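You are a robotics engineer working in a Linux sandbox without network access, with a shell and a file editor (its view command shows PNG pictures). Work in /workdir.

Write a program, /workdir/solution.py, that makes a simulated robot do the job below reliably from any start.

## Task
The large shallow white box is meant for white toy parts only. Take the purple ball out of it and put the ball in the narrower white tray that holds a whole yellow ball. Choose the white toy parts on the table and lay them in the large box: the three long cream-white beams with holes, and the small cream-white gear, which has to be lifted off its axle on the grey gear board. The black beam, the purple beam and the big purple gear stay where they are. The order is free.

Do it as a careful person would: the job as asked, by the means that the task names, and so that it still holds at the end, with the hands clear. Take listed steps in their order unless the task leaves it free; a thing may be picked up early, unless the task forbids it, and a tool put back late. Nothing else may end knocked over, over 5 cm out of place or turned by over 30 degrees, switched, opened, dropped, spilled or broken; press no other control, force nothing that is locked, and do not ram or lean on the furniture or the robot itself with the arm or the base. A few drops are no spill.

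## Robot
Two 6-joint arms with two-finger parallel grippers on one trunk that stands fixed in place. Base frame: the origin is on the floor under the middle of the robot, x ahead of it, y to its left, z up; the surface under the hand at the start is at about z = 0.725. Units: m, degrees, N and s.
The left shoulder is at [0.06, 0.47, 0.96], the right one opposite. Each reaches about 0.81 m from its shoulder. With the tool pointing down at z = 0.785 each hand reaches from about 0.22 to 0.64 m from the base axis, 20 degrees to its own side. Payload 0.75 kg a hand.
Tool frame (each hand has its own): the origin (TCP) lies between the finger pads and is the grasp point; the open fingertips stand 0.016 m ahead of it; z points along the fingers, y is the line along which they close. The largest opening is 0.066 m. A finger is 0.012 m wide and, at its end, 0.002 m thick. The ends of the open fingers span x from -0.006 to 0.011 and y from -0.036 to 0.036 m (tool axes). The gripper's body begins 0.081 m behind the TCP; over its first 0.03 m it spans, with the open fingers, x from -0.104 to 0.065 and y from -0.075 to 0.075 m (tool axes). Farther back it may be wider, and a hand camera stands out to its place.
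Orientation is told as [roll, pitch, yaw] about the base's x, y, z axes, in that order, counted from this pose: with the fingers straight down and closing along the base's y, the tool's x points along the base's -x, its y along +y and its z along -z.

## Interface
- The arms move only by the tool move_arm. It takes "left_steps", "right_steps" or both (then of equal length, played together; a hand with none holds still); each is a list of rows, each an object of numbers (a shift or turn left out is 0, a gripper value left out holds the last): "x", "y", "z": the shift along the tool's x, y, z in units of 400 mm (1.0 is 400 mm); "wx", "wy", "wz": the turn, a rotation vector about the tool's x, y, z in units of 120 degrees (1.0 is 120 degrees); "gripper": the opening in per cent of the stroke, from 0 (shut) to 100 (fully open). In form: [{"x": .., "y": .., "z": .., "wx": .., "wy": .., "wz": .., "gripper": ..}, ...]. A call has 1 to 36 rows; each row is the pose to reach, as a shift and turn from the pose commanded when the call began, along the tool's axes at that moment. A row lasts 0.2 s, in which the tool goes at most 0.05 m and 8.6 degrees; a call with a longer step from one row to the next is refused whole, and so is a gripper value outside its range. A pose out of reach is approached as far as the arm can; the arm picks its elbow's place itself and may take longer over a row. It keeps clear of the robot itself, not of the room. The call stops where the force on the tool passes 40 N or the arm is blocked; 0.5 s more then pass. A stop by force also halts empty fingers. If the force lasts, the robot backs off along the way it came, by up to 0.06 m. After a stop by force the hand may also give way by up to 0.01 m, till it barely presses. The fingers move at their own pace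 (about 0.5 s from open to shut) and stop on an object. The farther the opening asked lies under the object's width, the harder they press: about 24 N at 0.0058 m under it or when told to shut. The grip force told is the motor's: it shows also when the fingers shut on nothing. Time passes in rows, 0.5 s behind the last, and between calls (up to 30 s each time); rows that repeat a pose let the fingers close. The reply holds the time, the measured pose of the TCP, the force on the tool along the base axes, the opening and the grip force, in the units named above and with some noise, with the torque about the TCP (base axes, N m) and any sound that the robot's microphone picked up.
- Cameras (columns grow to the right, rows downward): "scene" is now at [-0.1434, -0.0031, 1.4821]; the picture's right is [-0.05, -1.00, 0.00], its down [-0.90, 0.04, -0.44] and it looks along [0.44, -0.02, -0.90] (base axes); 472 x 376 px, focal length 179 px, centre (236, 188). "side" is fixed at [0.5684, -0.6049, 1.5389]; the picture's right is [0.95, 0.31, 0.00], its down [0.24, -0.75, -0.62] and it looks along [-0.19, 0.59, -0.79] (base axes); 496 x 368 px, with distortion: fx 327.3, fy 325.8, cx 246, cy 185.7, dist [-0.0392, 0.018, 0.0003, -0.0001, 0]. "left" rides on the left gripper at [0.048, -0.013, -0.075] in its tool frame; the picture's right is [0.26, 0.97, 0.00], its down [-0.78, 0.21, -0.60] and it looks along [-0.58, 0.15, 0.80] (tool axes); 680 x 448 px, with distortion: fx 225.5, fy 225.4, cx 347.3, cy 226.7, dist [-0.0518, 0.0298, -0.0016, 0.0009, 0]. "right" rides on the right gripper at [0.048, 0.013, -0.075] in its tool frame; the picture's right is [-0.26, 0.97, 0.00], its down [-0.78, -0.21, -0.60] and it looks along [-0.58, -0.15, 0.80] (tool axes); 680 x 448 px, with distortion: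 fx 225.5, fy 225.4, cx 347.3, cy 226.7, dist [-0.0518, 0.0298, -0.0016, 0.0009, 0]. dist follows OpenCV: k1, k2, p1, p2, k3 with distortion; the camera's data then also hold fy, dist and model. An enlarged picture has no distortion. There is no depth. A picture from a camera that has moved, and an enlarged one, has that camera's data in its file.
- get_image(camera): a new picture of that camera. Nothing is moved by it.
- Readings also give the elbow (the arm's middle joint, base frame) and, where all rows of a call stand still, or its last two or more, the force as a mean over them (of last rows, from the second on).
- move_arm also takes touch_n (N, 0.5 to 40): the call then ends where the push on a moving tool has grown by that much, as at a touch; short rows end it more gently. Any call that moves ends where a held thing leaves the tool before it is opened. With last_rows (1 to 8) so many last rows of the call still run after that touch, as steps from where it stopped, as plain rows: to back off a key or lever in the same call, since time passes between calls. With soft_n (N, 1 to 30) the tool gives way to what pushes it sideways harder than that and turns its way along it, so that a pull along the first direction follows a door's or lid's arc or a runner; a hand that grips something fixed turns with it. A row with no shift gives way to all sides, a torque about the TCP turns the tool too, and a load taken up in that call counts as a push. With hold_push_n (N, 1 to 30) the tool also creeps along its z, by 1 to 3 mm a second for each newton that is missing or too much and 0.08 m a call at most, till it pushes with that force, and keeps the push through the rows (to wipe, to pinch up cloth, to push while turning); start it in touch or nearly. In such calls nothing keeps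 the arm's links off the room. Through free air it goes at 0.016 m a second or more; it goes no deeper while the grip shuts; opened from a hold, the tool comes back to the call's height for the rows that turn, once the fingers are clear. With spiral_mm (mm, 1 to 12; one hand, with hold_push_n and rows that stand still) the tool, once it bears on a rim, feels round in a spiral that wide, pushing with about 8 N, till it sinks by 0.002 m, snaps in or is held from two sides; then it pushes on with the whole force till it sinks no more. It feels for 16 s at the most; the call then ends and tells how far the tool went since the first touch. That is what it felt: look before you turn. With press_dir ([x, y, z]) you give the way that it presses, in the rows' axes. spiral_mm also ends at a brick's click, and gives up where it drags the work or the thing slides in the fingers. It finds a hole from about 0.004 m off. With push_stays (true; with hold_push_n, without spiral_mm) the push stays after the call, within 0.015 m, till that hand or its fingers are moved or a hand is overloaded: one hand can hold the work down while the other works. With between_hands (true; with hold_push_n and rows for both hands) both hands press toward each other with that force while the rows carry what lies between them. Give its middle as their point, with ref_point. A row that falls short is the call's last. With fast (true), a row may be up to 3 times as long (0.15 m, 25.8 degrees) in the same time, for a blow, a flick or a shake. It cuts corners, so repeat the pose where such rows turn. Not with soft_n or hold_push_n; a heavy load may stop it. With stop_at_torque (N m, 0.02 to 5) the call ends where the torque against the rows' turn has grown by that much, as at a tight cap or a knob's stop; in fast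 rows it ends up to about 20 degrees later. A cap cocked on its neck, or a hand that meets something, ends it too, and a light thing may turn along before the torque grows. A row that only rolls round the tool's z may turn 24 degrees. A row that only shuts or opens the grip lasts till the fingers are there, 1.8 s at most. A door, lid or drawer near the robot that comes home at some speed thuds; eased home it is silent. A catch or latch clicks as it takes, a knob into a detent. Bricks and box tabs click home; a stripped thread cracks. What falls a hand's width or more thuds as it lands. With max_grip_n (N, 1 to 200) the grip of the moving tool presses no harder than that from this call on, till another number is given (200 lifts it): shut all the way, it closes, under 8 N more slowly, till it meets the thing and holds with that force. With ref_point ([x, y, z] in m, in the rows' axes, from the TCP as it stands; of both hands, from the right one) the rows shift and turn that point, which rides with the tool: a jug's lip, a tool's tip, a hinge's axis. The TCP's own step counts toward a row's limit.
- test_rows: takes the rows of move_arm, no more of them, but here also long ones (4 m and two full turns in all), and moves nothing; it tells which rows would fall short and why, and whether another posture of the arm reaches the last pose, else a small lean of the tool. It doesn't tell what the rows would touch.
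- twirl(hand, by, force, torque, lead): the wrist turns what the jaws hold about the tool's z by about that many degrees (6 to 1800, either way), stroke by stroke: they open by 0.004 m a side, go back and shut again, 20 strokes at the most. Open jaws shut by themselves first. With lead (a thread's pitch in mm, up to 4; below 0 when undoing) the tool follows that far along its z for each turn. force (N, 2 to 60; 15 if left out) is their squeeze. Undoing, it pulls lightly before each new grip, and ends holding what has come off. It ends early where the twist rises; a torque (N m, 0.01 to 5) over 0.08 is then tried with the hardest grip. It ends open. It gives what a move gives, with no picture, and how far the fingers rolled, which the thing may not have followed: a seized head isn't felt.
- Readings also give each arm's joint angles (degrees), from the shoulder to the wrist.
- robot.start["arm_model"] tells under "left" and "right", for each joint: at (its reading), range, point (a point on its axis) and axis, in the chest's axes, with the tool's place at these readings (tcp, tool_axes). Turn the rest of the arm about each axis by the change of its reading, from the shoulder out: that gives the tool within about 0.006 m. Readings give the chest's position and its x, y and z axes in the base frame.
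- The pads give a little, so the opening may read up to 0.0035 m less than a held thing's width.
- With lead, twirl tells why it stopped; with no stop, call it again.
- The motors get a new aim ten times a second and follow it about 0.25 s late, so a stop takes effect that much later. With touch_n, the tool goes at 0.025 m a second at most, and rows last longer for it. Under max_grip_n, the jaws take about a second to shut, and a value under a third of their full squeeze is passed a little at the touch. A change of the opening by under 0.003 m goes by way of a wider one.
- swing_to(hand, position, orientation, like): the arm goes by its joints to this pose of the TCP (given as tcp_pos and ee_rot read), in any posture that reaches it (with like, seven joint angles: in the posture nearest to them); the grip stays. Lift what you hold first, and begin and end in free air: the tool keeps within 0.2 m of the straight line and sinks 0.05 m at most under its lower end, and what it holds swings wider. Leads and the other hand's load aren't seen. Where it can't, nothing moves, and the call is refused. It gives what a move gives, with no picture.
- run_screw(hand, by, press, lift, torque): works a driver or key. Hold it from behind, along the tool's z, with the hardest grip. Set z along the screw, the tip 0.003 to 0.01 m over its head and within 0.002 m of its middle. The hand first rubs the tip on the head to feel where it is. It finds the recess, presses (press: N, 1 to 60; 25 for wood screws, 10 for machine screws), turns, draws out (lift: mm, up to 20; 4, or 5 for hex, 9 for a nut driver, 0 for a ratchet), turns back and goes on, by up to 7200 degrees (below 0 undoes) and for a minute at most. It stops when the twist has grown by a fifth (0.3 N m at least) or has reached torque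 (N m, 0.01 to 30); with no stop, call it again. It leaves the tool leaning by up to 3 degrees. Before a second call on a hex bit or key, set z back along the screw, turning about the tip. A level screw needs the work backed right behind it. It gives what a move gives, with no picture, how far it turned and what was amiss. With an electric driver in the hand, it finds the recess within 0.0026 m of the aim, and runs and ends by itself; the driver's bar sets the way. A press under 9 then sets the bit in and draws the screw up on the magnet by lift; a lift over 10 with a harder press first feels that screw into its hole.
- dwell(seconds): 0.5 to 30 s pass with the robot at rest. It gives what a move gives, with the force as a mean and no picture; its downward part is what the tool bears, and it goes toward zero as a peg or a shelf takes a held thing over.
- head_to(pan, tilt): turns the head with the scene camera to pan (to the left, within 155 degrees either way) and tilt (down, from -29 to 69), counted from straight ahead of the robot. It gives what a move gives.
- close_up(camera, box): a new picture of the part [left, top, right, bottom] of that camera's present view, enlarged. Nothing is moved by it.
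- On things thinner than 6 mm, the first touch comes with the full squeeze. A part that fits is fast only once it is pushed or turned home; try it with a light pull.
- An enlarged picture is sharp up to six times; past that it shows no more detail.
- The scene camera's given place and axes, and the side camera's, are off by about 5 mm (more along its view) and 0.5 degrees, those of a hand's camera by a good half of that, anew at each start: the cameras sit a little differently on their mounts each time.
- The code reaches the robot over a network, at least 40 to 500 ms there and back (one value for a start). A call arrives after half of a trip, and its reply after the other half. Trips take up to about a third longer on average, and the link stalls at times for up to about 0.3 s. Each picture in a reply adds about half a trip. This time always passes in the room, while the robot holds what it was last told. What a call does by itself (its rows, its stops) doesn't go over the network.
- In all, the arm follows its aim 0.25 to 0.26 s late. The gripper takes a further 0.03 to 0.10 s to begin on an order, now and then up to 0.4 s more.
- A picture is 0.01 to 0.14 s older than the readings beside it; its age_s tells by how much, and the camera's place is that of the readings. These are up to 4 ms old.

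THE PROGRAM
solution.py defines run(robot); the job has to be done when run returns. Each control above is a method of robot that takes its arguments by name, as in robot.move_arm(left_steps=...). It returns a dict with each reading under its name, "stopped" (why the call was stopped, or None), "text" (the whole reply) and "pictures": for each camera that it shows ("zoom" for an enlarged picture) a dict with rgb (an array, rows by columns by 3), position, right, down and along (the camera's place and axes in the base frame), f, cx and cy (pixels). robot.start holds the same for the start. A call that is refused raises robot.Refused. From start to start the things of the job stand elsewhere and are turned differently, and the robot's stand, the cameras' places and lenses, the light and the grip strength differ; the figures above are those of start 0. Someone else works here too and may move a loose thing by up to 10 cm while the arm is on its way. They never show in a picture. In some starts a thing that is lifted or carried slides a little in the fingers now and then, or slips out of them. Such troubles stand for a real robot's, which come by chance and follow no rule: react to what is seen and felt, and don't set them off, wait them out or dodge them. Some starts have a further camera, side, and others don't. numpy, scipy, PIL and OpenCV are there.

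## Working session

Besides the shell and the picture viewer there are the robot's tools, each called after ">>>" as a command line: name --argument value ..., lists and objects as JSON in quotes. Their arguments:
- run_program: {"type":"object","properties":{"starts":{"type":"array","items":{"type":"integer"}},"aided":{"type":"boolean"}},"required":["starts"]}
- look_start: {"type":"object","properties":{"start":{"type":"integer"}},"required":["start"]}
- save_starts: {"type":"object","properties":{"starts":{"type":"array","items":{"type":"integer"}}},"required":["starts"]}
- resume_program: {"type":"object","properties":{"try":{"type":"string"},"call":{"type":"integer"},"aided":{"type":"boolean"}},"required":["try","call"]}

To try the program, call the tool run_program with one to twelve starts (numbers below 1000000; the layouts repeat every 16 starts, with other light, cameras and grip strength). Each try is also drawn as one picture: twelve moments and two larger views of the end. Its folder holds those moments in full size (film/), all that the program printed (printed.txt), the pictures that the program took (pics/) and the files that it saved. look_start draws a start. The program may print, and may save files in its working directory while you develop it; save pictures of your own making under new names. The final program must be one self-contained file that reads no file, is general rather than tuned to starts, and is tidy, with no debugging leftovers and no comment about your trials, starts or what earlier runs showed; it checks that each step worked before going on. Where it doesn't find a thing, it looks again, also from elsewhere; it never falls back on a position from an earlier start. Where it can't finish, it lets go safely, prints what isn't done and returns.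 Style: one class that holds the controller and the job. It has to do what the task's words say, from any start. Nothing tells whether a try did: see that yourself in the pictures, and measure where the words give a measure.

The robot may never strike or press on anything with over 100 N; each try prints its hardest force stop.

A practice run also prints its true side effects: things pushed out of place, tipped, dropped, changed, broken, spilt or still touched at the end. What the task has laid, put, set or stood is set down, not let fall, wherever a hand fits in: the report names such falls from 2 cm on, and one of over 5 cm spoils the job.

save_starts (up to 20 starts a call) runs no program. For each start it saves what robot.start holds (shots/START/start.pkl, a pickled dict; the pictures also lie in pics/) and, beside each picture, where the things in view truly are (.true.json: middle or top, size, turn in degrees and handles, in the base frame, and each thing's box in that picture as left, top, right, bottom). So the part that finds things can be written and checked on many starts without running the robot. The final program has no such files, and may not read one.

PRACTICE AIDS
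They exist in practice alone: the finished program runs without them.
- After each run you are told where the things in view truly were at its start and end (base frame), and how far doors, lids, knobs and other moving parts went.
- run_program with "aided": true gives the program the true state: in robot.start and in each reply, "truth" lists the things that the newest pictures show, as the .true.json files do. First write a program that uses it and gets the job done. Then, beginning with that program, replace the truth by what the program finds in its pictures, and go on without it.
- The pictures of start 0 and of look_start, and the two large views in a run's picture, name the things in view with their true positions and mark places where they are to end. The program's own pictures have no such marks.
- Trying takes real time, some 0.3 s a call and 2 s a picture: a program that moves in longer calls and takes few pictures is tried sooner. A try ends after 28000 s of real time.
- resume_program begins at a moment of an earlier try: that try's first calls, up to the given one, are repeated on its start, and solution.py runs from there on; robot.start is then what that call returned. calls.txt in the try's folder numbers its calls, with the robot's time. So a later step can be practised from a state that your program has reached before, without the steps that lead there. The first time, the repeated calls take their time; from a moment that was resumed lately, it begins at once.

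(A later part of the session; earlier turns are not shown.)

```bash
cd /workdir && cat src/head.py src/motion.py
```

```text
"""Sort the toy kit: the purple ball into the ball tray, the white beams and the white gear into the large box.

The head camera maps the table; each grasp is aimed with the hand's own camera; every step is checked by the grip
or by a new picture, and the map is made anew before each part.
"""

import collections
import itertools

import cv2
import numpy as np
from scipy.optimize import least_squares
from scipy.spatial.transform import Rotation

TABLE = 0.725
PLATFORM_FRONT, PLATFORM_TOP, PLATFORM_BOTTOM = 0.182, 0.833, 0.773
UP = np.array([0.0, 0.0, 1.0])
POINT_DOWN = np.diag([-1.0, 1.0, -1.0])
SIDE = {"left": 1.0, "right": -1.0}
OPENING = 0.066
CELL = 0.002
AREA = (0.08, 0.90, -0.62, 0.72)

# Length, width, corner radius and height of each kind of thing.
SHAPES = {
    "box": (0.240, 0.200, 0.014, 0.030),
    "tray": (0.200, 0.130, 0.014, 0.035),
    "beam": (0.148, 0.009, 0.0045, 0.008),
    "gear": (0.044, 0.044, 0.022, 0.006),
    "big gear": (0.064, 0.064, 0.032, 0.006),
    "board": (0.140, 0.090, 0.003, 0.020),
    "axle": (0.010, 0.010, 0.005, 0.044),
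    "ball": (0.052, 0.052, 0.026, 0.052),
    "yellow ball": (0.052, 0.052, 0.026, 0.052),
}
# How far inside and outside an outline the search compares, its blur, and the cells from one trial place to the next.
PROBES = {
    "box": (0.009, 0.013, 0.004, 3),
    "tray": (0.009, 0.013, 0.004, 3),
    "beam": (0.0045, 0.0065, 0.0022, 1),
    "gear": (0.0065, 0.005, 0.002, 1),
    "big gear": (0.0065, 0.005, 0.002, 1),
    "ball": (0.007, 0.008, 0.003, 1),
    "yellow ball": (0.007, 0.008, 0.003, 1),
}
FLOOR = 0.003
WALL_SLOPE = 0.007
GEAR_SEAT, GEAR_SPACING, RAIL = TABLE + 0.030, 0.050, TABLE + 0.020

# Cross-sections of a finger: place along the tool's z, half width, thickness.
FINGER = ((0.016, 0.0052, 0.001), (-0.030, 0.014, 0.020), (-0.050, 0.017, 0.036), (-0.081, 0.018, 0.040))
CAMERA = np.array([0.048, 0.0, -0.075])
# Points on the side of the hand that faces the table, in tool axes: camera, body, drive and wrist.
BODY = np.array([(x, y, z) for xs, ys, z in (((0.060,), (-0.025, 0.0, 0.025), -0.068),
                                             ((0.065,), (-0.030, 0.0, 0.030), -0.085),
                                             ((0.072,), (-0.030, 0.030), -0.115),
                                             ((-0.025, 0.025), (-0.075, -0.04, 0.0, 0.04, 0.075), -0.081),
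                                             ((-0.025, 0.025), (-0.075, 0.075), -0.120),
                                             ((-0.108, -0.065), (-0.028, 0.028), -0.085),
                                             ((-0.045, 0.045), (-0.045, 0.045), -0.180)) for x in xs for y in ys])
SCOUTING = {"right": ((0.24, -0.33), (0.24, -0.08), (0.52, -0.25)), "left": ((0.24, 0.20), (0.24, 0.45), (0.45, 0.10))}
AWKWARD, HOPELESS = 5.0, 30.0

# Parts of a camera's view, as slopes against its axis: left, top, right, bottom.
WIDE = (-1.23, -1.0, 1.17, 0.58)
NEAR = (-0.87, -1.0, 0.86, 0.14)
HEAD_TILES = [(middle - 0.44, -0.37, middle + 0.44, 0.33) for middle in (0.0, -0.52, 0.52)]

# For each part: the opening to approach with, how far ahead of the TCP its middle is held, the height to aim from,
# and how far the hand's camera may put its height right.
Grip = collections.namedtuple("Grip", "opening ahead hover height_doubt")
GRIPS = {"ball": Grip(0.066, 0.002, 0.040, 0.006), "beam": Grip(0.026, 0.012, 0.020, 0.001),
         "gear": Grip(0.057, 0.003, 0.026, 0.006)}


def turn(axis, angle):
    """Rotation matrices about the base axis 0, 1 or 2, for one angle or an array of angles (radians)."""
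    angle = np.asarray(angle, float)
    i, j = (axis + 1) % 3, (axis + 2) % 3
    m = np.zeros(angle.shape + (3, 3))
    m[..., axis, axis] = 1.0
    m[..., i, i] = m[..., j, j] = np.cos(angle)
    m[..., j, i] = np.sin(angle)
    m[..., i, j] = -np.sin(angle)
    return m


def wrap(angle, period=2 * np.pi):
    return (angle + period / 2) % period - period / 2


def outline(kind, grow=0.0, count=48):
    """Evenly spaced points on a thing's outline seen from above, and the outward directions there."""
    length, width, radius, _ = SHAPES[kind]
    angles = np.radians(np.arange(0.05, 360, 0.1))
    normals = np.c_[np.cos(angles), np.sin(angles)]
    points = np.sign(normals) * [length / 2 - radius, width / 2 - radius] + radius * normals
    points, normals = np.vstack([points, points[:1]]), np.vstack([normals, normals[:1]])
    run = np.r_[0, np.cumsum(np.linalg.norm(np.diff(points, axis=0), axis=1))]
    at = (np.arange(count) + 0.5) * run[-1] / count
    points, normals = (np.c_[np.interp(at, run, a[:, 0]), np.interp(at, run, a[:, 1])] for a in (points, normals))
    return points + grow * normals, normals


def outline_height(kind):
    """How far above its underside a thing shows its outline."""
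    return SHAPES[kind][3] * (1.0 if kind in ("box", "tray") else 0.5)


def make_thing(kind, x, y, z, yaw=0.0):
    """A thing of the map; its place is the middle of its underside."""
    return {"kind": kind, "place": np.array([x, y, z], float), "yaw": float(yaw)}


def to_local(thing, points):
    return (np.asarray(points)[..., :2] - thing["place"][:2]) @ turn(2, thing["yaw"])[:2, :2]


def to_map(thing, points):
    size = np.shape(points)[-1]
    return points @ turn(2, thing["yaw"])[:size, :size].T + thing["place"][:size]


def outside(thing, points):
    """Distance of points from a thing's outline seen from above; negative inside."""
    length, width, radius, _ = SHAPES[thing["kind"]]
    d = np.abs(to_local(thing, points)) - [length / 2 - radius, width / 2 - radius]
    return np.linalg.norm(np.maximum(d, 0), axis=-1) + np.minimum(d.max(axis=-1), 0) - radius


class Sorter:
    """The controller of both arms, the perception and the job."""

    def __init__(self, robot):
        self.robot = robot
        self.state = robot.start
        self.shoulder, self.links, self.command = {}, {}, {}
        self.twist = {hand: np.eye(3) for hand in SIDE}
        self.shift = {hand: np.zeros(3) for hand in SIDE}
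        self.mount = {hand: np.zeros(3) for hand in SIDE}
        self.head_shift, self.levelled = np.zeros(3), False
        self.calibrated = set()
        self.relays = self.fruitless_searches = 0
        self.failed = []
        self.box = self.tray = self.ball = self.yellow = self.gear = None
        self.beams, self.board, self.laid, self.clutter = [], [], [], []
        for hand in SIDE:
            model = robot.start["arm_model"][hand]
            chain = np.array([model["point"][1], model["point"][3], model["point"][5], model["tcp"]])
            self.shoulder[hand] = chain[0] + robot.start["chest position"]
            self.links[hand] = np.linalg.norm(np.diff(chain, axis=0), axis=1)
            self.command[hand] = self.joints(hand)

    # ---------------------------------------------------------------- kinematics

    def inverse(self, hand, place, axes):
        """Joint angles (azimuth, shoulder, elbow, three of the wrist) for tool poses; the elbow is 0 out of reach."""
        upper, fore, tool = self.links[hand]
        d = place - tool * axes[..., 2] - self.shoulder[hand]
        span = np.linalg.norm(d, axis=-1)
        azimuth = np.arctan2(d[..., 1], d[..., 0])
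        slope = np.arccos(d[..., 2] / span)
        lift = slope - np.arccos(np.clip((upper**2 + span**2 - fore**2) / (2 * upper * span), -1, 1))
        drop = slope + np.arccos(np.clip((fore**2 + span**2 - upper**2) / (2 * fore * span), -1, 1))
        w = np.swapaxes(turn(2, azimuth) @ turn(1, drop), -1, -2) @ axes
        wrist = [np.arctan2(w[..., 1, 2], w[..., 0, 2]), np.arccos(np.clip(w[..., 2, 2], -1, 1)),
                 np.arctan2(w[..., 2, 1], -w[..., 2, 0])]
        return np.stack([azimuth, lift, drop - lift] + wrist, axis=-1)

    def forward(self, hand, q):
        """Tool place and axes, and the elbow's place, for joint angles."""
        upper, fore, tool = self.links[hand]
        first = turn(2, q[..., 0]) @ turn(1, q[..., 1])
        second = first @ turn(1, q[..., 2])
        axes = second @ turn(2, q[..., 3]) @ turn(1, q[..., 4]) @ turn(2, q[..., 5])
        elbow = self.shoulder[hand] + upper * first[..., 2]
        return elbow + fore * second[..., 2] + tool * axes[..., 2], axes, elbow

    @staticmethod
    def sag_and_play(q):
        """How far each soft joint hangs beyond its command, and the half width of its friction band."""
        load = np.sin(q[1])
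        return (np.radians([0, 0.6 + 1.2 * load, 0.35, 0, 0, 0]),
                np.radians([0.17, 0.8 + 0.62 * abs(load), 0.42, 0.15, 0.18, 0.12]))

    def read_pose(self, hand, state=None):
        state = state or self.state
        axes = Rotation.from_euler("xyz", state[hand + "_ee_rot"], degrees=True).as_matrix() @ POINT_DOWN
        return np.array(state[hand + "_tcp_pos"], float), axes

    def joints(self, hand):
        return self.inverse(hand, *self.read_pose(hand))

    def twist_at(self, hand, place, axes):
        """The turn from the tool's read axes to its true ones; it goes round with the arm's azimuth."""
        wrist = place - self.links[hand][2] * axes[..., 2] - self.shoulder[hand]
        swing = turn(2, np.arctan2(wrist[..., 1], wrist[..., 0]))
        return swing @ self.twist[hand] @ np.swapaxes(swing, -1, -2)

    def corrected(self, hand, place, axes):
        """Tool poses as the joints tell them, brought into the frame of the head camera's map."""
        return place + self.shift[hand], self.twist_at(hand, place, axes) @ axes

    def pose(self, hand, state=None):
        return self.corrected(hand, *self.read_pose(hand, state))

    def solve(self, hand, place, axes):
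        """Joint angles for tool poses in the map."""
        place, read = place - self.shift[hand], axes
        for _ in range(2):
            read = np.swapaxes(self.twist_at(hand, place, read), -1, -2) @ axes
        return self.inverse(hand, place, read)

    # ---------------------------------------------------------------- motion

    def send(self, hand, commands, opening=None):
        """Play joint commands as rows of move_arm; returns why the call was stopped, or None."""
        origin, frame, _ = self.forward(hand, self.command[hand])
        places, axes, _ = self.forward(hand, np.array(commands))
        shifts = (places - origin) @ frame / 0.4
        turns = Rotation.from_matrix(frame.T @ axes).as_rotvec(degrees=True) / 120
        rows = [dict(zip(("x", "y", "z", "wx", "wy", "wz"), row)) for row in np.hstack([shifts, turns]).tolist()]
        if opening is not None:
            rows[0]["gripper"] = float(np.clip(100 * opening / OPENING, 0, 100))
        self.state = self.robot.move_arm(**{hand + "_steps": rows})
        self.command[hand] = self.joints(hand) if self.state["stopped"] else np.array(commands[-1])
        return self.state["stopped"]

    def follow(self, hand, path):
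        """Lead the joints through these angles, commanding ahead by their sag and friction."""
        q = self.joints(hand)
        sag, play = self.sag_and_play(q)
        lead = np.clip((self.command[hand] - q + sag) / play, -1, 1)
        commands = []
        for goal in path:
            step = goal - q
            lead = np.where(np.abs(step) > np.radians(0.03), np.sign(step), lead)
            if not commands:
                commands.append(q - sag + 0.9 * play * lead)
            sag, play = self.sag_and_play(goal)
            commands.append(goal - sag + play * lead)
            q = np.where(np.abs(step) > np.radians(0.03), goal, q)
        commands = self.thin_steps(hand, commands)
        before = self.joints(hand)
        for first in range(0, len(commands), 36):
            if stopped := self.send(hand, commands[first:first + 36]):
                return stopped
        q = self.joints(hand)
        sag, play = self.sag_and_play(q)
        dragged = np.abs(q - before) > np.radians(0.25)
        self.command[hand] = q - sag + np.where(dragged, play * lead, np.clip(self.command[hand] - q + sag, -play, play))
        return None

    def thin_steps(self, hand, commands):
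        """Split steps that are longer than a row may be."""
        rows, last = [], self.command[hand]
        for goal in commands:
            places, axes, _ = self.forward(hand, np.array([last, goal]))
            angle = Rotation.from_matrix(axes[0].T @ axes[1]).magnitude()
            parts = int(max(np.linalg.norm(places[1] - places[0]) / 0.042, angle / np.radians(7.5))) + 1
            rows += [last + (goal - last) * (k + 1) / parts for k in range(parts)]
            last = goal
        return rows

    def line(self, hand, start, end, speed):
        """Joint angles, one set a row, along the straight line between two poses; the wrist turns joint by joint."""
        first, last = self.solve(hand, *start), self.solve(hand, *end)
        way = end[0] - start[0]
        count = int(max(np.linalg.norm(way) / (0.2 * speed), np.abs(last - first).max() / np.radians(5))) + 2
        t = np.arange(1, count + 1) / count
        t = (0.5 * t + 0.25 * (1 - np.cos(np.pi * t)))[:, None]
        _, between, _ = self.forward(hand, first + t * (last - first))
        return self.inverse(hand, start[0] - self.shift[hand] + t * way, between)

    def go(self, hand, place, axes, speed=0.15, within=0.006):
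        """Move in a straight line, then correct until the readings are within so many metres of the goal."""
        for _ in range(4):
            stopped = self.follow(hand, self.line(hand, self.pose(hand), (place, axes), speed))
            if stopped or np.linalg.norm(self.pose(hand)[0] - place) < within:
                break
        return stopped

    def grip(self, hand, opening):
        """Open or shut the fingers; a stop halts them, so the order is then given again."""
        for _ in range(3):
            if not self.send(hand, [self.command[hand]] * 3, opening):
                break

    def touch_down(self, hand, place, axes, depth=0.015):
        """Lower the tool in short steps until it bears on something near this pose, then take the pressure off."""
        if self.go(hand, place + 0.006 * UP, axes, speed=0.04, within=1.0):
            return
        limit = max(self.state[hand + "_wrist_force"][2], 5.0) + 9.0
        for _ in range(2 + round(depth / 0.003)):
            now, now_axes = self.pose(hand)
            step = self.solve(hand, now - 0.003 * UP, now_axes) - self.solve(hand, now, now_axes)
            if self.send(hand, [self.command[hand] + step] * 2):
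                return
            push = self.state[hand + "_wrist_force"][2]
            if push > limit or (push > 4.0 and now[2] - self.pose(hand)[0][2] < 0.001):
                break
        q = self.joints(hand)
        sag, play = self.sag_and_play(q)
        self.send(hand, self.thin_steps(hand, [q - sag - 0.7 * play * np.sign(step)] * 2))
```

```bash
cd /workdir && cat src/vision.py src/calib.py
```

```text
    # ---------------------------------------------------------------- pictures

    def picture(self, camera, box):
        """An enlarged picture of a box given by its edges' slopes against the camera's axis."""
        lens = self.robot.start["pictures"][camera]
        edges = np.tile([lens["cx"], lens["cy"]], 2) + lens["f"] * np.array(box)
        edges = np.clip(edges, 0, np.tile(lens["rgb"].shape[1::-1], 2)).round().astype(int)
        return self.robot.close_up(camera=camera, box=edges.tolist())["pictures"]["zoom"]

    def as_view(self, picture, camera, state=None):
        """A picture with its camera placed in the map by what is known of the robot's errors."""
        state = state or self.state
        place = np.array(picture["position"], float)
        axes = np.array([picture["right"], picture["down"], picture["along"]], float).T
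        if camera in SIDE:
            read_place, read_axes = self.read_pose(camera, state)
            pivot, twist = read_place + self.shift[camera], self.twist_at(camera, read_place, read_axes)
            place = pivot + twist @ (place - read_place + read_axes @ self.mount[camera])
            axes = twist @ axes
        else:
            pivot = place = place + self.head_shift
        view = {"rgb": picture["rgb"], "f": picture["f"], "centre": np.array([picture["cx"], picture["cy"]]),
                "place": place, "axes": axes, "pivot": pivot}
        return dict(view, clear=self.unhidden(view, camera, state))

    def shoot(self, camera, box):
        return self.as_view(self.picture(camera, box), camera)

    @staticmethod
    def project(view, points):
        seen = (points - view["place"]) @ view["axes"]
        return view["centre"] + view["f"] * seen[..., :2] / np.maximum(seen[..., 2:], 1e-3)

    @staticmethod
    def hand_parts(opening):
        """Corner points, in tool axes, of the two fingers, the gripper's body, its camera and the camera bracket."""
        fingers = [[(x * half, side * (opening / 2 + y * thick), z) for z, half, thick in FINGER
                    for x in (-1, 1) for y in (0, 1)] for side in (-1, 1)]
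        blocks = [((-0.025, 0.025), (-0.075, 0.075), (-0.081, -0.125)),
                  ((0.040, 0.065), (-0.025, 0.025), (-0.068, -0.100)),
                  ((-0.112, -0.060), (-0.028, 0.028), (-0.090, -0.150))]
        return [np.array(part) for part in fingers + [list(itertools.product(*block)) for block in blocks]]

    def unhidden(self, view, camera, state):
        """The pixels of a view that the robot's own parts leave free."""
        cube = np.array(list(itertools.product((-1.0, 1.0), repeat=3)))
        solids = []
        for hand in SIDE:
            place, axes = self.pose(hand, state)
            parts = self.hand_parts(state[hand + "_width"])
            if hand == camera:
                solids += [place + (part[:12, None] + 0.003 * cube).reshape(-1, 3) @ axes.T for part in parts[:2]]
                solids += [place + part[4:] * [1.6, 1, 1] @ axes.T for part in parts[:2]]
                continue
            solids += [place + (part[:, None] + 0.008 * cube).reshape(-1, 3) @ axes.T for part in parts]
            chain = [place - 0.13 * axes[:, 2], place - self.links[hand][2] * axes[:, 2],
                     np.array(state[hand + "_elbow"]), self.shoulder[hand], self.shoulder[hand] - 0.1 * UP]
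            solids += [np.vstack([a + 0.04 * cube, b + 0.04 * cube]) for a, b in zip(chain, chain[1:])]
        edges = np.arange(-0.6, 0.61, 0.1)
        for (near, far), sides in itertools.product(((PLATFORM_FRONT + 0.006, 0.1), (0.1, -0.05)), zip(edges, edges[1:])):
            solids.append(np.array(list(itertools.product((near, far), sides, (PLATFORM_BOTTOM, PLATFORM_TOP)))))
        clear = np.ones(view["rgb"].shape[:2], np.uint8)
        for solid in solids:
            self.blank(view, clear, solid)
        clear[:2] = clear[-2:] = clear[:, :2] = clear[:, -2:] = 0
        return clear

    def without(self, views, things):
        """The views with these things blanked out."""
        views = [dict(view, clear=view["clear"].copy()) for view in views]
        for view, thing in itertools.product(views, filter(None, things)):
            solid = to_map(thing, self.solid_points(thing["kind"], 0.004))
            self.blank(view, view["clear"], solid)
        return views

    def blank(self, view, clear, solid):
        solid = solid[(solid - view["place"]) @ view["axes"][:, 2] > 0.015]
        if len(solid) > 2:
            cv2.fillConvexPoly(clear, cv2.convexHull(self.project(view, solid).round().astype(np.int32)), 0)

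    def plan_view(self, views, height, area=AREA, cell=CELL):
        """The views laid flat on a level plane, rows along x and columns along y."""
        x, y = np.meshgrid(np.arange(area[0], area[1], cell), np.arange(area[2], area[3], cell), indexing="ij")
        grid = np.dstack([x, y, np.full(x.shape, height)])
        rgb, seen = np.zeros(grid.shape, np.float32), np.zeros(x.shape, bool)
        for view in views:
            pixels = self.project(view, grid).astype(np.float32)
            scale = view["f"] * cell / np.linalg.norm(grid.mean(axis=(0, 1)) - view["place"])
            picture = cv2.GaussianBlur(view["rgb"].astype(np.float32), (0, 0), max(0.3, 0.35 * scale))
            fresh = (cv2.remap(view["clear"], pixels, None, cv2.INTER_NEAREST) > 0) & ~seen
            rgb[fresh] = cv2.remap(picture, pixels, None, cv2.INTER_LINEAR)[fresh]
            seen |= fresh
        return {"rgb": rgb, "seen": seen, "grid": grid[..., :2], "cell": cell, "height": height}

    @staticmethod
    def feature(rgb, kind):
        """An image that is high on things of this kind and low around them."""
        red, green, blue = np.moveaxis(rgb.astype(np.float32) + 12, -1, 0)
        if kind == "ball":
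            return np.minimum(np.log(blue / green), 2.5 * np.minimum(np.log(blue / red), np.log(red / green) + 0.2))
        if kind == "yellow ball":
            return np.log(np.minimum(red, 1.3 * green) / blue)
        if kind == "big gear":
            return np.minimum(np.log(red / green), np.log(red / blue) + 0.5)
        return np.log(np.minimum(np.minimum(red, green), blue))

    # ---------------------------------------------------------------- finding things

    def smooth(self, plan, kind, spread):
        """A plan view's feature image, blurred over so many metres without mixing in what is hidden."""
        sigma = spread / plan["cell"]
        shrink = max(1, int(sigma / 3))
        layers = np.dstack([plan["rgb"], plan["seen"].astype(np.float32)])
        small = cv2.resize(layers, None, fx=1 / shrink, fy=1 / shrink, interpolation=cv2.INTER_AREA)
        layers = cv2.resize(cv2.GaussianBlur(small, (0, 0), sigma / shrink), layers.shape[1::-1])
        return self.feature(layers[..., :3] / np.maximum(layers[..., 3:], 1e-3), kind)

    def resemblance(self, views, thing):
        """How alike two views show the top of a thing, from 0 to 1, allowing a shift of some millimetres."""
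        area = (thing["place"][:2, None] + [-0.1, 0.1]).ravel()
        plans = [self.plan_view([view], thing["place"][2] + SHAPES[thing["kind"]][3], area, 0.001) for view in views]
        shown = plans[0]["seen"] & plans[1]["seen"] & (outside(thing, plans[0]["grid"]) < 0.005)
        first, second = (shown * (self.smooth(plan, "beam", 0.0015) - self.smooth(plan, "beam", 0.008)) for plan in plans)
        return cv2.matchTemplate(first, second[6:-6, 6:-6], cv2.TM_CCORR_NORMED).max()

    def search(self, plan, kind, where, yaws, most):
        """The best matches of a thing's outline in a plan view, with their middles among the cells 'where'."""
        inset, outset, blur, stride = PROBES[kind]
        width = SHAPES[kind][1]
        raised = self.smooth(plan, kind, width / 4) - self.smooth(plan, kind, width) > 0.08
        where = where & raised & (np.indices(where.shape) % stride == 0).all(axis=0)
        if not where.any():
            return []
        pad = int(0.18 / plan["cell"])
        image = np.pad(np.where(plan["seen"], self.smooth(plan, kind, blur), np.nan), pad, constant_values=np.nan)
        flat = (np.argwhere(where) + pad) @ [image.shape[1], 1]
        probes = np.array([outline(kind, -inset, 44)[0], outline(kind, outset, 44)[0]])
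        scores = []
        for yaw in yaws:
            steps = (probes @ turn(2, yaw)[:2, :2].T / plan["cell"]).round().astype(int) @ [image.shape[1], 1]
            contrast = np.tanh((image.take(flat[:, None] + steps[0]) - image.take(flat[:, None] + steps[1])) / 0.3)
            scores.append(np.nan_to_num(contrast, nan=0.5).mean(axis=1))
        best, angle = np.max(scores, axis=0), yaws[np.argmax(scores, axis=0)]
        points, found = plan["grid"][where], []
        while len(found) < most and best.max() > 0.55:
            k = best.argmax()
            thing = make_thing(kind, *points[k], plan["height"] - outline_height(kind), angle[k])
            found.append(dict(thing, score=float(best[k])))
            best[outside(thing, points) < 0.005] = 0
        return found

    def find(self, views, kind, level, near=None, radius=0.035, most=3, **doubts):
        """Things of a kind with their undersides at this level, anywhere or near a given one; best first."""
        length, width = SHAPES[kind][:2]
        area, yaws = AREA, np.radians(np.arange(0, 180, 3.0)) if length > width else np.zeros(1)
        if near is not None:
            reach = length / 2 + radius + 0.04
            area = (near["place"][:2, None] + [-reach, reach]).ravel()
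            if radius < 0.08 and length > width:
                yaws = near["yaw"] + np.radians(np.arange(-14, 15, 2.0))
        plan = self.plan_view(views, level + outline_height(kind), area)
        where = np.ones(plan["seen"].shape, bool)
        if near is not None:
            where = np.linalg.norm(plan["grid"] - near["place"][:2], axis=-1) < radius
        fitted = [self.fit(views, thing, 0.012 if width > 0.1 else 0.006, **doubts)
                  for thing in self.search(plan, kind, where, yaws, most)]
        found = []
        for thing in sorted(fitted, key=lambda thing: -thing["matched"] - thing["score"]):
            if all(outside(other, thing["place"]) > 0.002 for other in found):
                found.append(thing)
        return found

    @staticmethod
    def solid_points(kind, grow=0.0):
        """Points whose outline in a picture is the thing's outline."""
        _, _, radius, height = SHAPES[kind]
        if "ball" in kind:
            z = np.linspace(-1, 1, 900)
            around, ring = 2.39996 * np.arange(900), np.sqrt(1 - z**2)
            return (radius + grow) * np.c_[ring * np.cos(around), ring * np.sin(around), z] + radius * UP
        top = outline(kind, grow, 240)[0]
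        foot = outline(kind, grow - WALL_SLOPE, 240)[0] if kind in ("box", "tray") else top
        return np.vstack([np.c_[top, np.full(240, height)], np.c_[foot, np.zeros(240)]])

    def edge_points(self, view, image, points, reach, kind):
        """Points on the outline of a projected solid, their normals, and the nearby edges where the image falls."""
        pixels = self.project(view, points)
        hull = cv2.convexHull(pixels.astype(np.float32), returnPoints=False)[:, 0]
        hull = np.r_[hull, hull[0]]
        run = np.r_[0, np.cumsum(np.linalg.norm(np.diff(pixels[hull], axis=0), axis=1))]
        at = np.linspace(0, run[-1], 120, endpoint=False)
        side = np.searchsorted(run, at, side="right") - 1
        share = ((at - run[side]) / (run[side + 1] - run[side]))[:, None]
        solid = points[hull[side]] * (1 - share) + points[hull[side + 1]] * share
        along = pixels[hull[side + 1]] - pixels[hull[side]]
        along /= np.linalg.norm(along, axis=1, keepdims=True)
        normal = np.c_[along[:, 1], -along[:, 0]]
        middle = self.project(view, solid)
        breadth = 0.009 if "gear" in kind else 0.0
        size = view["f"] / np.maximum((solid - view["place"]) @ view["axes"][:, 2], 0.02)
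        out = np.linspace(-1, 1, 61) * np.maximum(reach * size, 4.0)[:, None]
        across = np.linspace(-0.5, 0.5, 11) * np.maximum(breadth * size, 3.0)[:, None]
        spots = (middle[:, None, None] + out[:, :, None, None] * normal[:, None, None]
                 + across[:, None, :, None] * along[:, None, None]).astype(np.float32).reshape(len(at), -1, 2)
        values = cv2.remap(image, spots, None, cv2.INTER_LINEAR).reshape(len(at), 61, 11)
        free = cv2.remap(view["clear"], spots, None, cv2.INTER_NEAREST).reshape(len(at), 61, 11).min(axis=2) > 0
        profile = values.max(axis=2) if breadth else values.mean(axis=2)
        linear = profile if "ball" in kind or "gear" in kind else np.exp(profile)
        fall = np.where(free[:, :-4] & free[:, 4:], linear[:, :-4] - linear[:, 4:], 0)
        fall = cv2.GaussianBlur(fall, (7, 1), 1.2)
        peak = (fall * (1 - 0.4 * np.linspace(-1, 1, 57) ** 2)).argmax(axis=1)
        rows = np.arange(len(at))
        visible = free[:, 26:35].all(axis=1)
        if kind in ("box", "tray"):
            visible &= solid[:, 2] > points[:, 2].max() - 0.001
        step = profile[rows, np.maximum(peak - 5, 0)] - profile[rows, np.minimum(peak + 9, 60)]
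        good = visible & (step > 0.12) & (peak > 0) & (peak < 56)
        edge = middle + out[rows, peak + 2][:, None] * normal
        return solid[good], normal[good], edge[good], visible.sum()

    def fit(self, views, thing, reach, height_doubt=0.0005, twist_doubt=0.0, yaw_doubt=0.5, others=()):
        """Refine a thing's pose by its edges and those of others that move with it.

        With a twist doubt, a hand's views may also turn about the tool. The thing comes back with that turn,
        how much outline was visible, and the share of it that was matched.
        """
        sights = []
        for view in views:
            rgb = cv2.GaussianBlur(view["rgb"].astype(np.float32), (0, 0), 0.7)
            for member in [thing, *others]:
                solid = to_map(member, self.solid_points(member["kind"]))
                if ((solid - view["place"]) @ view["axes"][:, 2]).min() > 0.01:
                    local = (solid - thing["place"]) @ turn(2, thing["yaw"])
                    sights.append((view, member["kind"], self.feature(rgb, member["kind"]), local))
        round_thing = SHAPES[thing["kind"]][0] == SHAPES[thing["kind"]][1]
        doubt = np.array([0.05, 0.05, height_doubt, 1e-5 if round_thing else yaw_doubt] + [max(twist_doubt, 1e-6)] * 3)

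        def posed(x):
            change = x * doubt
            spin = Rotation.from_rotvec(change[4:]).as_matrix()
            turned = [dict(v, place=v["pivot"] + spin @ (v["place"] - v["pivot"]), axes=spin @ v["axes"])
                      for v, *_ in sights]
            return dict(thing, place=thing["place"] + change[:3], yaw=thing["yaw"] + change[3], spin=spin), turned

        def misfit(x, matches):
            moved, turned = posed(x)
            return np.concatenate([((self.project(view, to_map(moved, local)) - edge) * normal).sum(axis=1)
                                   for view, (local, normal, edge) in zip(turned, matches)])

        x = np.zeros(7)
        for span in np.geomspace(reach, 0.0025, 5):
            moved, turned = posed(x)
            matches, visible = [], 0
            for view, (_, kind, image, local) in zip(turned, sights):
                solid, normal, edge, count = self.edge_points(view, image, to_map(moved, local), span, kind)
                matches.append(((solid - moved["place"]) @ turn(2, moved["yaw"]), normal, edge))
                visible += count
            if sum(len(match[0]) for match in matches) < 15:
                return dict(thing, matched=0.0, visible=visible / 120, spin=np.eye(3))
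            slack = max(0.8, 0.15 * span * views[0]["f"] / np.linalg.norm(moved["place"] - views[0]["place"]))
            for _ in range(3):
                weight = 0.4 / np.sqrt(1 + (misfit(x, matches) / (2 * slack)) ** 2) / slack
                x = least_squares(lambda v, w=weight, m=matches: np.r_[w * misfit(v, m), v], x, method="lm").x
        return dict(posed(x)[0], matched=(np.abs(misfit(x, matches)) < 2.0).sum() / visible, visible=visible / 120)

    # ---------------------------------------------------------------- measuring the arms' errors

    def camera_offset(self, hand, view):
        """How far a hand's camera lies from its assumed place, in tool axes, by where it sees the fingertips."""
        place, axes = self.pose(hand)
        image = np.log(300 - cv2.GaussianBlur(view["rgb"].astype(np.float32), (0, 0), 0.7).mean(axis=2))
        view = dict(view, clear=np.ones_like(view["clear"]))
        offset = np.zeros(3)
        for span in (0.010, 0.006, 0.003, 0.002):
            matches = [self.edge_points(view, image, place + (finger[:8] - offset) @ axes.T, span, "finger")[:3]
                       for finger in self.hand_parts(self.state[hand + "_width"])[:2]]
            solid, normal, edge = (np.vstack(column) for column in zip(*matches))
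            solid = (solid - place) @ axes + offset
            tip = solid[:, 2] > -0.008
            if tip.sum() < 12:
                return np.zeros(3)

            def misfit(x, solid=solid[tip], normal=normal[tip], edge=edge[tip]):
                return np.r_[((self.project(view, place + (solid - x) @ axes.T) - edge) * normal).sum(axis=1), x / 0.003]

            offset = least_squares(misfit, offset, loss="cauchy", f_scale=500 * span, x_scale=0.001).x
        return offset

    def calibrate(self, hand):
        """Look at the box from two heights to learn how the hand's true pose differs from its readings."""
        target = self.box["place"] + 0.015 * UP
        axes = self.attitudes(hand, target, np.arange(-45, 46, 15), np.arange(-15, 51, 5))
        stands = [target - axes @ (far * turn(1, -np.radians(ahead)) @ UP + CAMERA) for far, ahead in ((0.36, 10), (0.2, 20))]
        k = np.argmin(sum(self.cost(hand, stand, axes, OPENING) for stand in stands) + self.lean(hand, target, axes))
        self.grip(hand, OPENING)
        shots = []
        for stand in stands:
            self.travel(hand, stand[k], axes[k])
            shots.append((self.picture(hand, WIDE), self.state))
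        self.mount[hand] += self.camera_offset(hand, self.as_view(shots[1][0], hand))

        def views():
            return [self.as_view(picture, hand, state) for picture, state in shots]

        found = self.find(views()[:1], "box", TABLE, self.box, radius=0.075, most=1)
        self.require(found, "the box is not where the map has it")
        box, swing = found[0], turn(2, self.joints(hand)[0])
        for count, reach, doubt, others in ((1, 0.025, 0.08, []), (2, 0.025, 0.08, []), (2, 0.02, 0.05, self.things()),
                                            (2, 0.008, 0.05, self.things())):
            others = [dict(other, place=other["place"] + box["place"] - self.box["place"])
                      for other in others if other["kind"] != "box" and "score" in other]
            box = self.fit(views()[:count], dict(box, yaw=self.box["yaw"]), reach, 0.008, doubt, 1e-4, others)
            self.twist[hand] = swing.T @ box["spin"] @ swing @ self.twist[hand]
        before = self.box
        self.refresh(self.box)
        if box["matched"] < 0.55 or np.linalg.norm(self.box["place"] - before["place"]) > 0.008:
            self.twist[hand] = np.eye(3)
            raise RuntimeError("the box was not seen well enough to measure the arm by it")
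        self.shift[hand] += before["place"] - box["place"]
        self.calibrated.add(hand)
```

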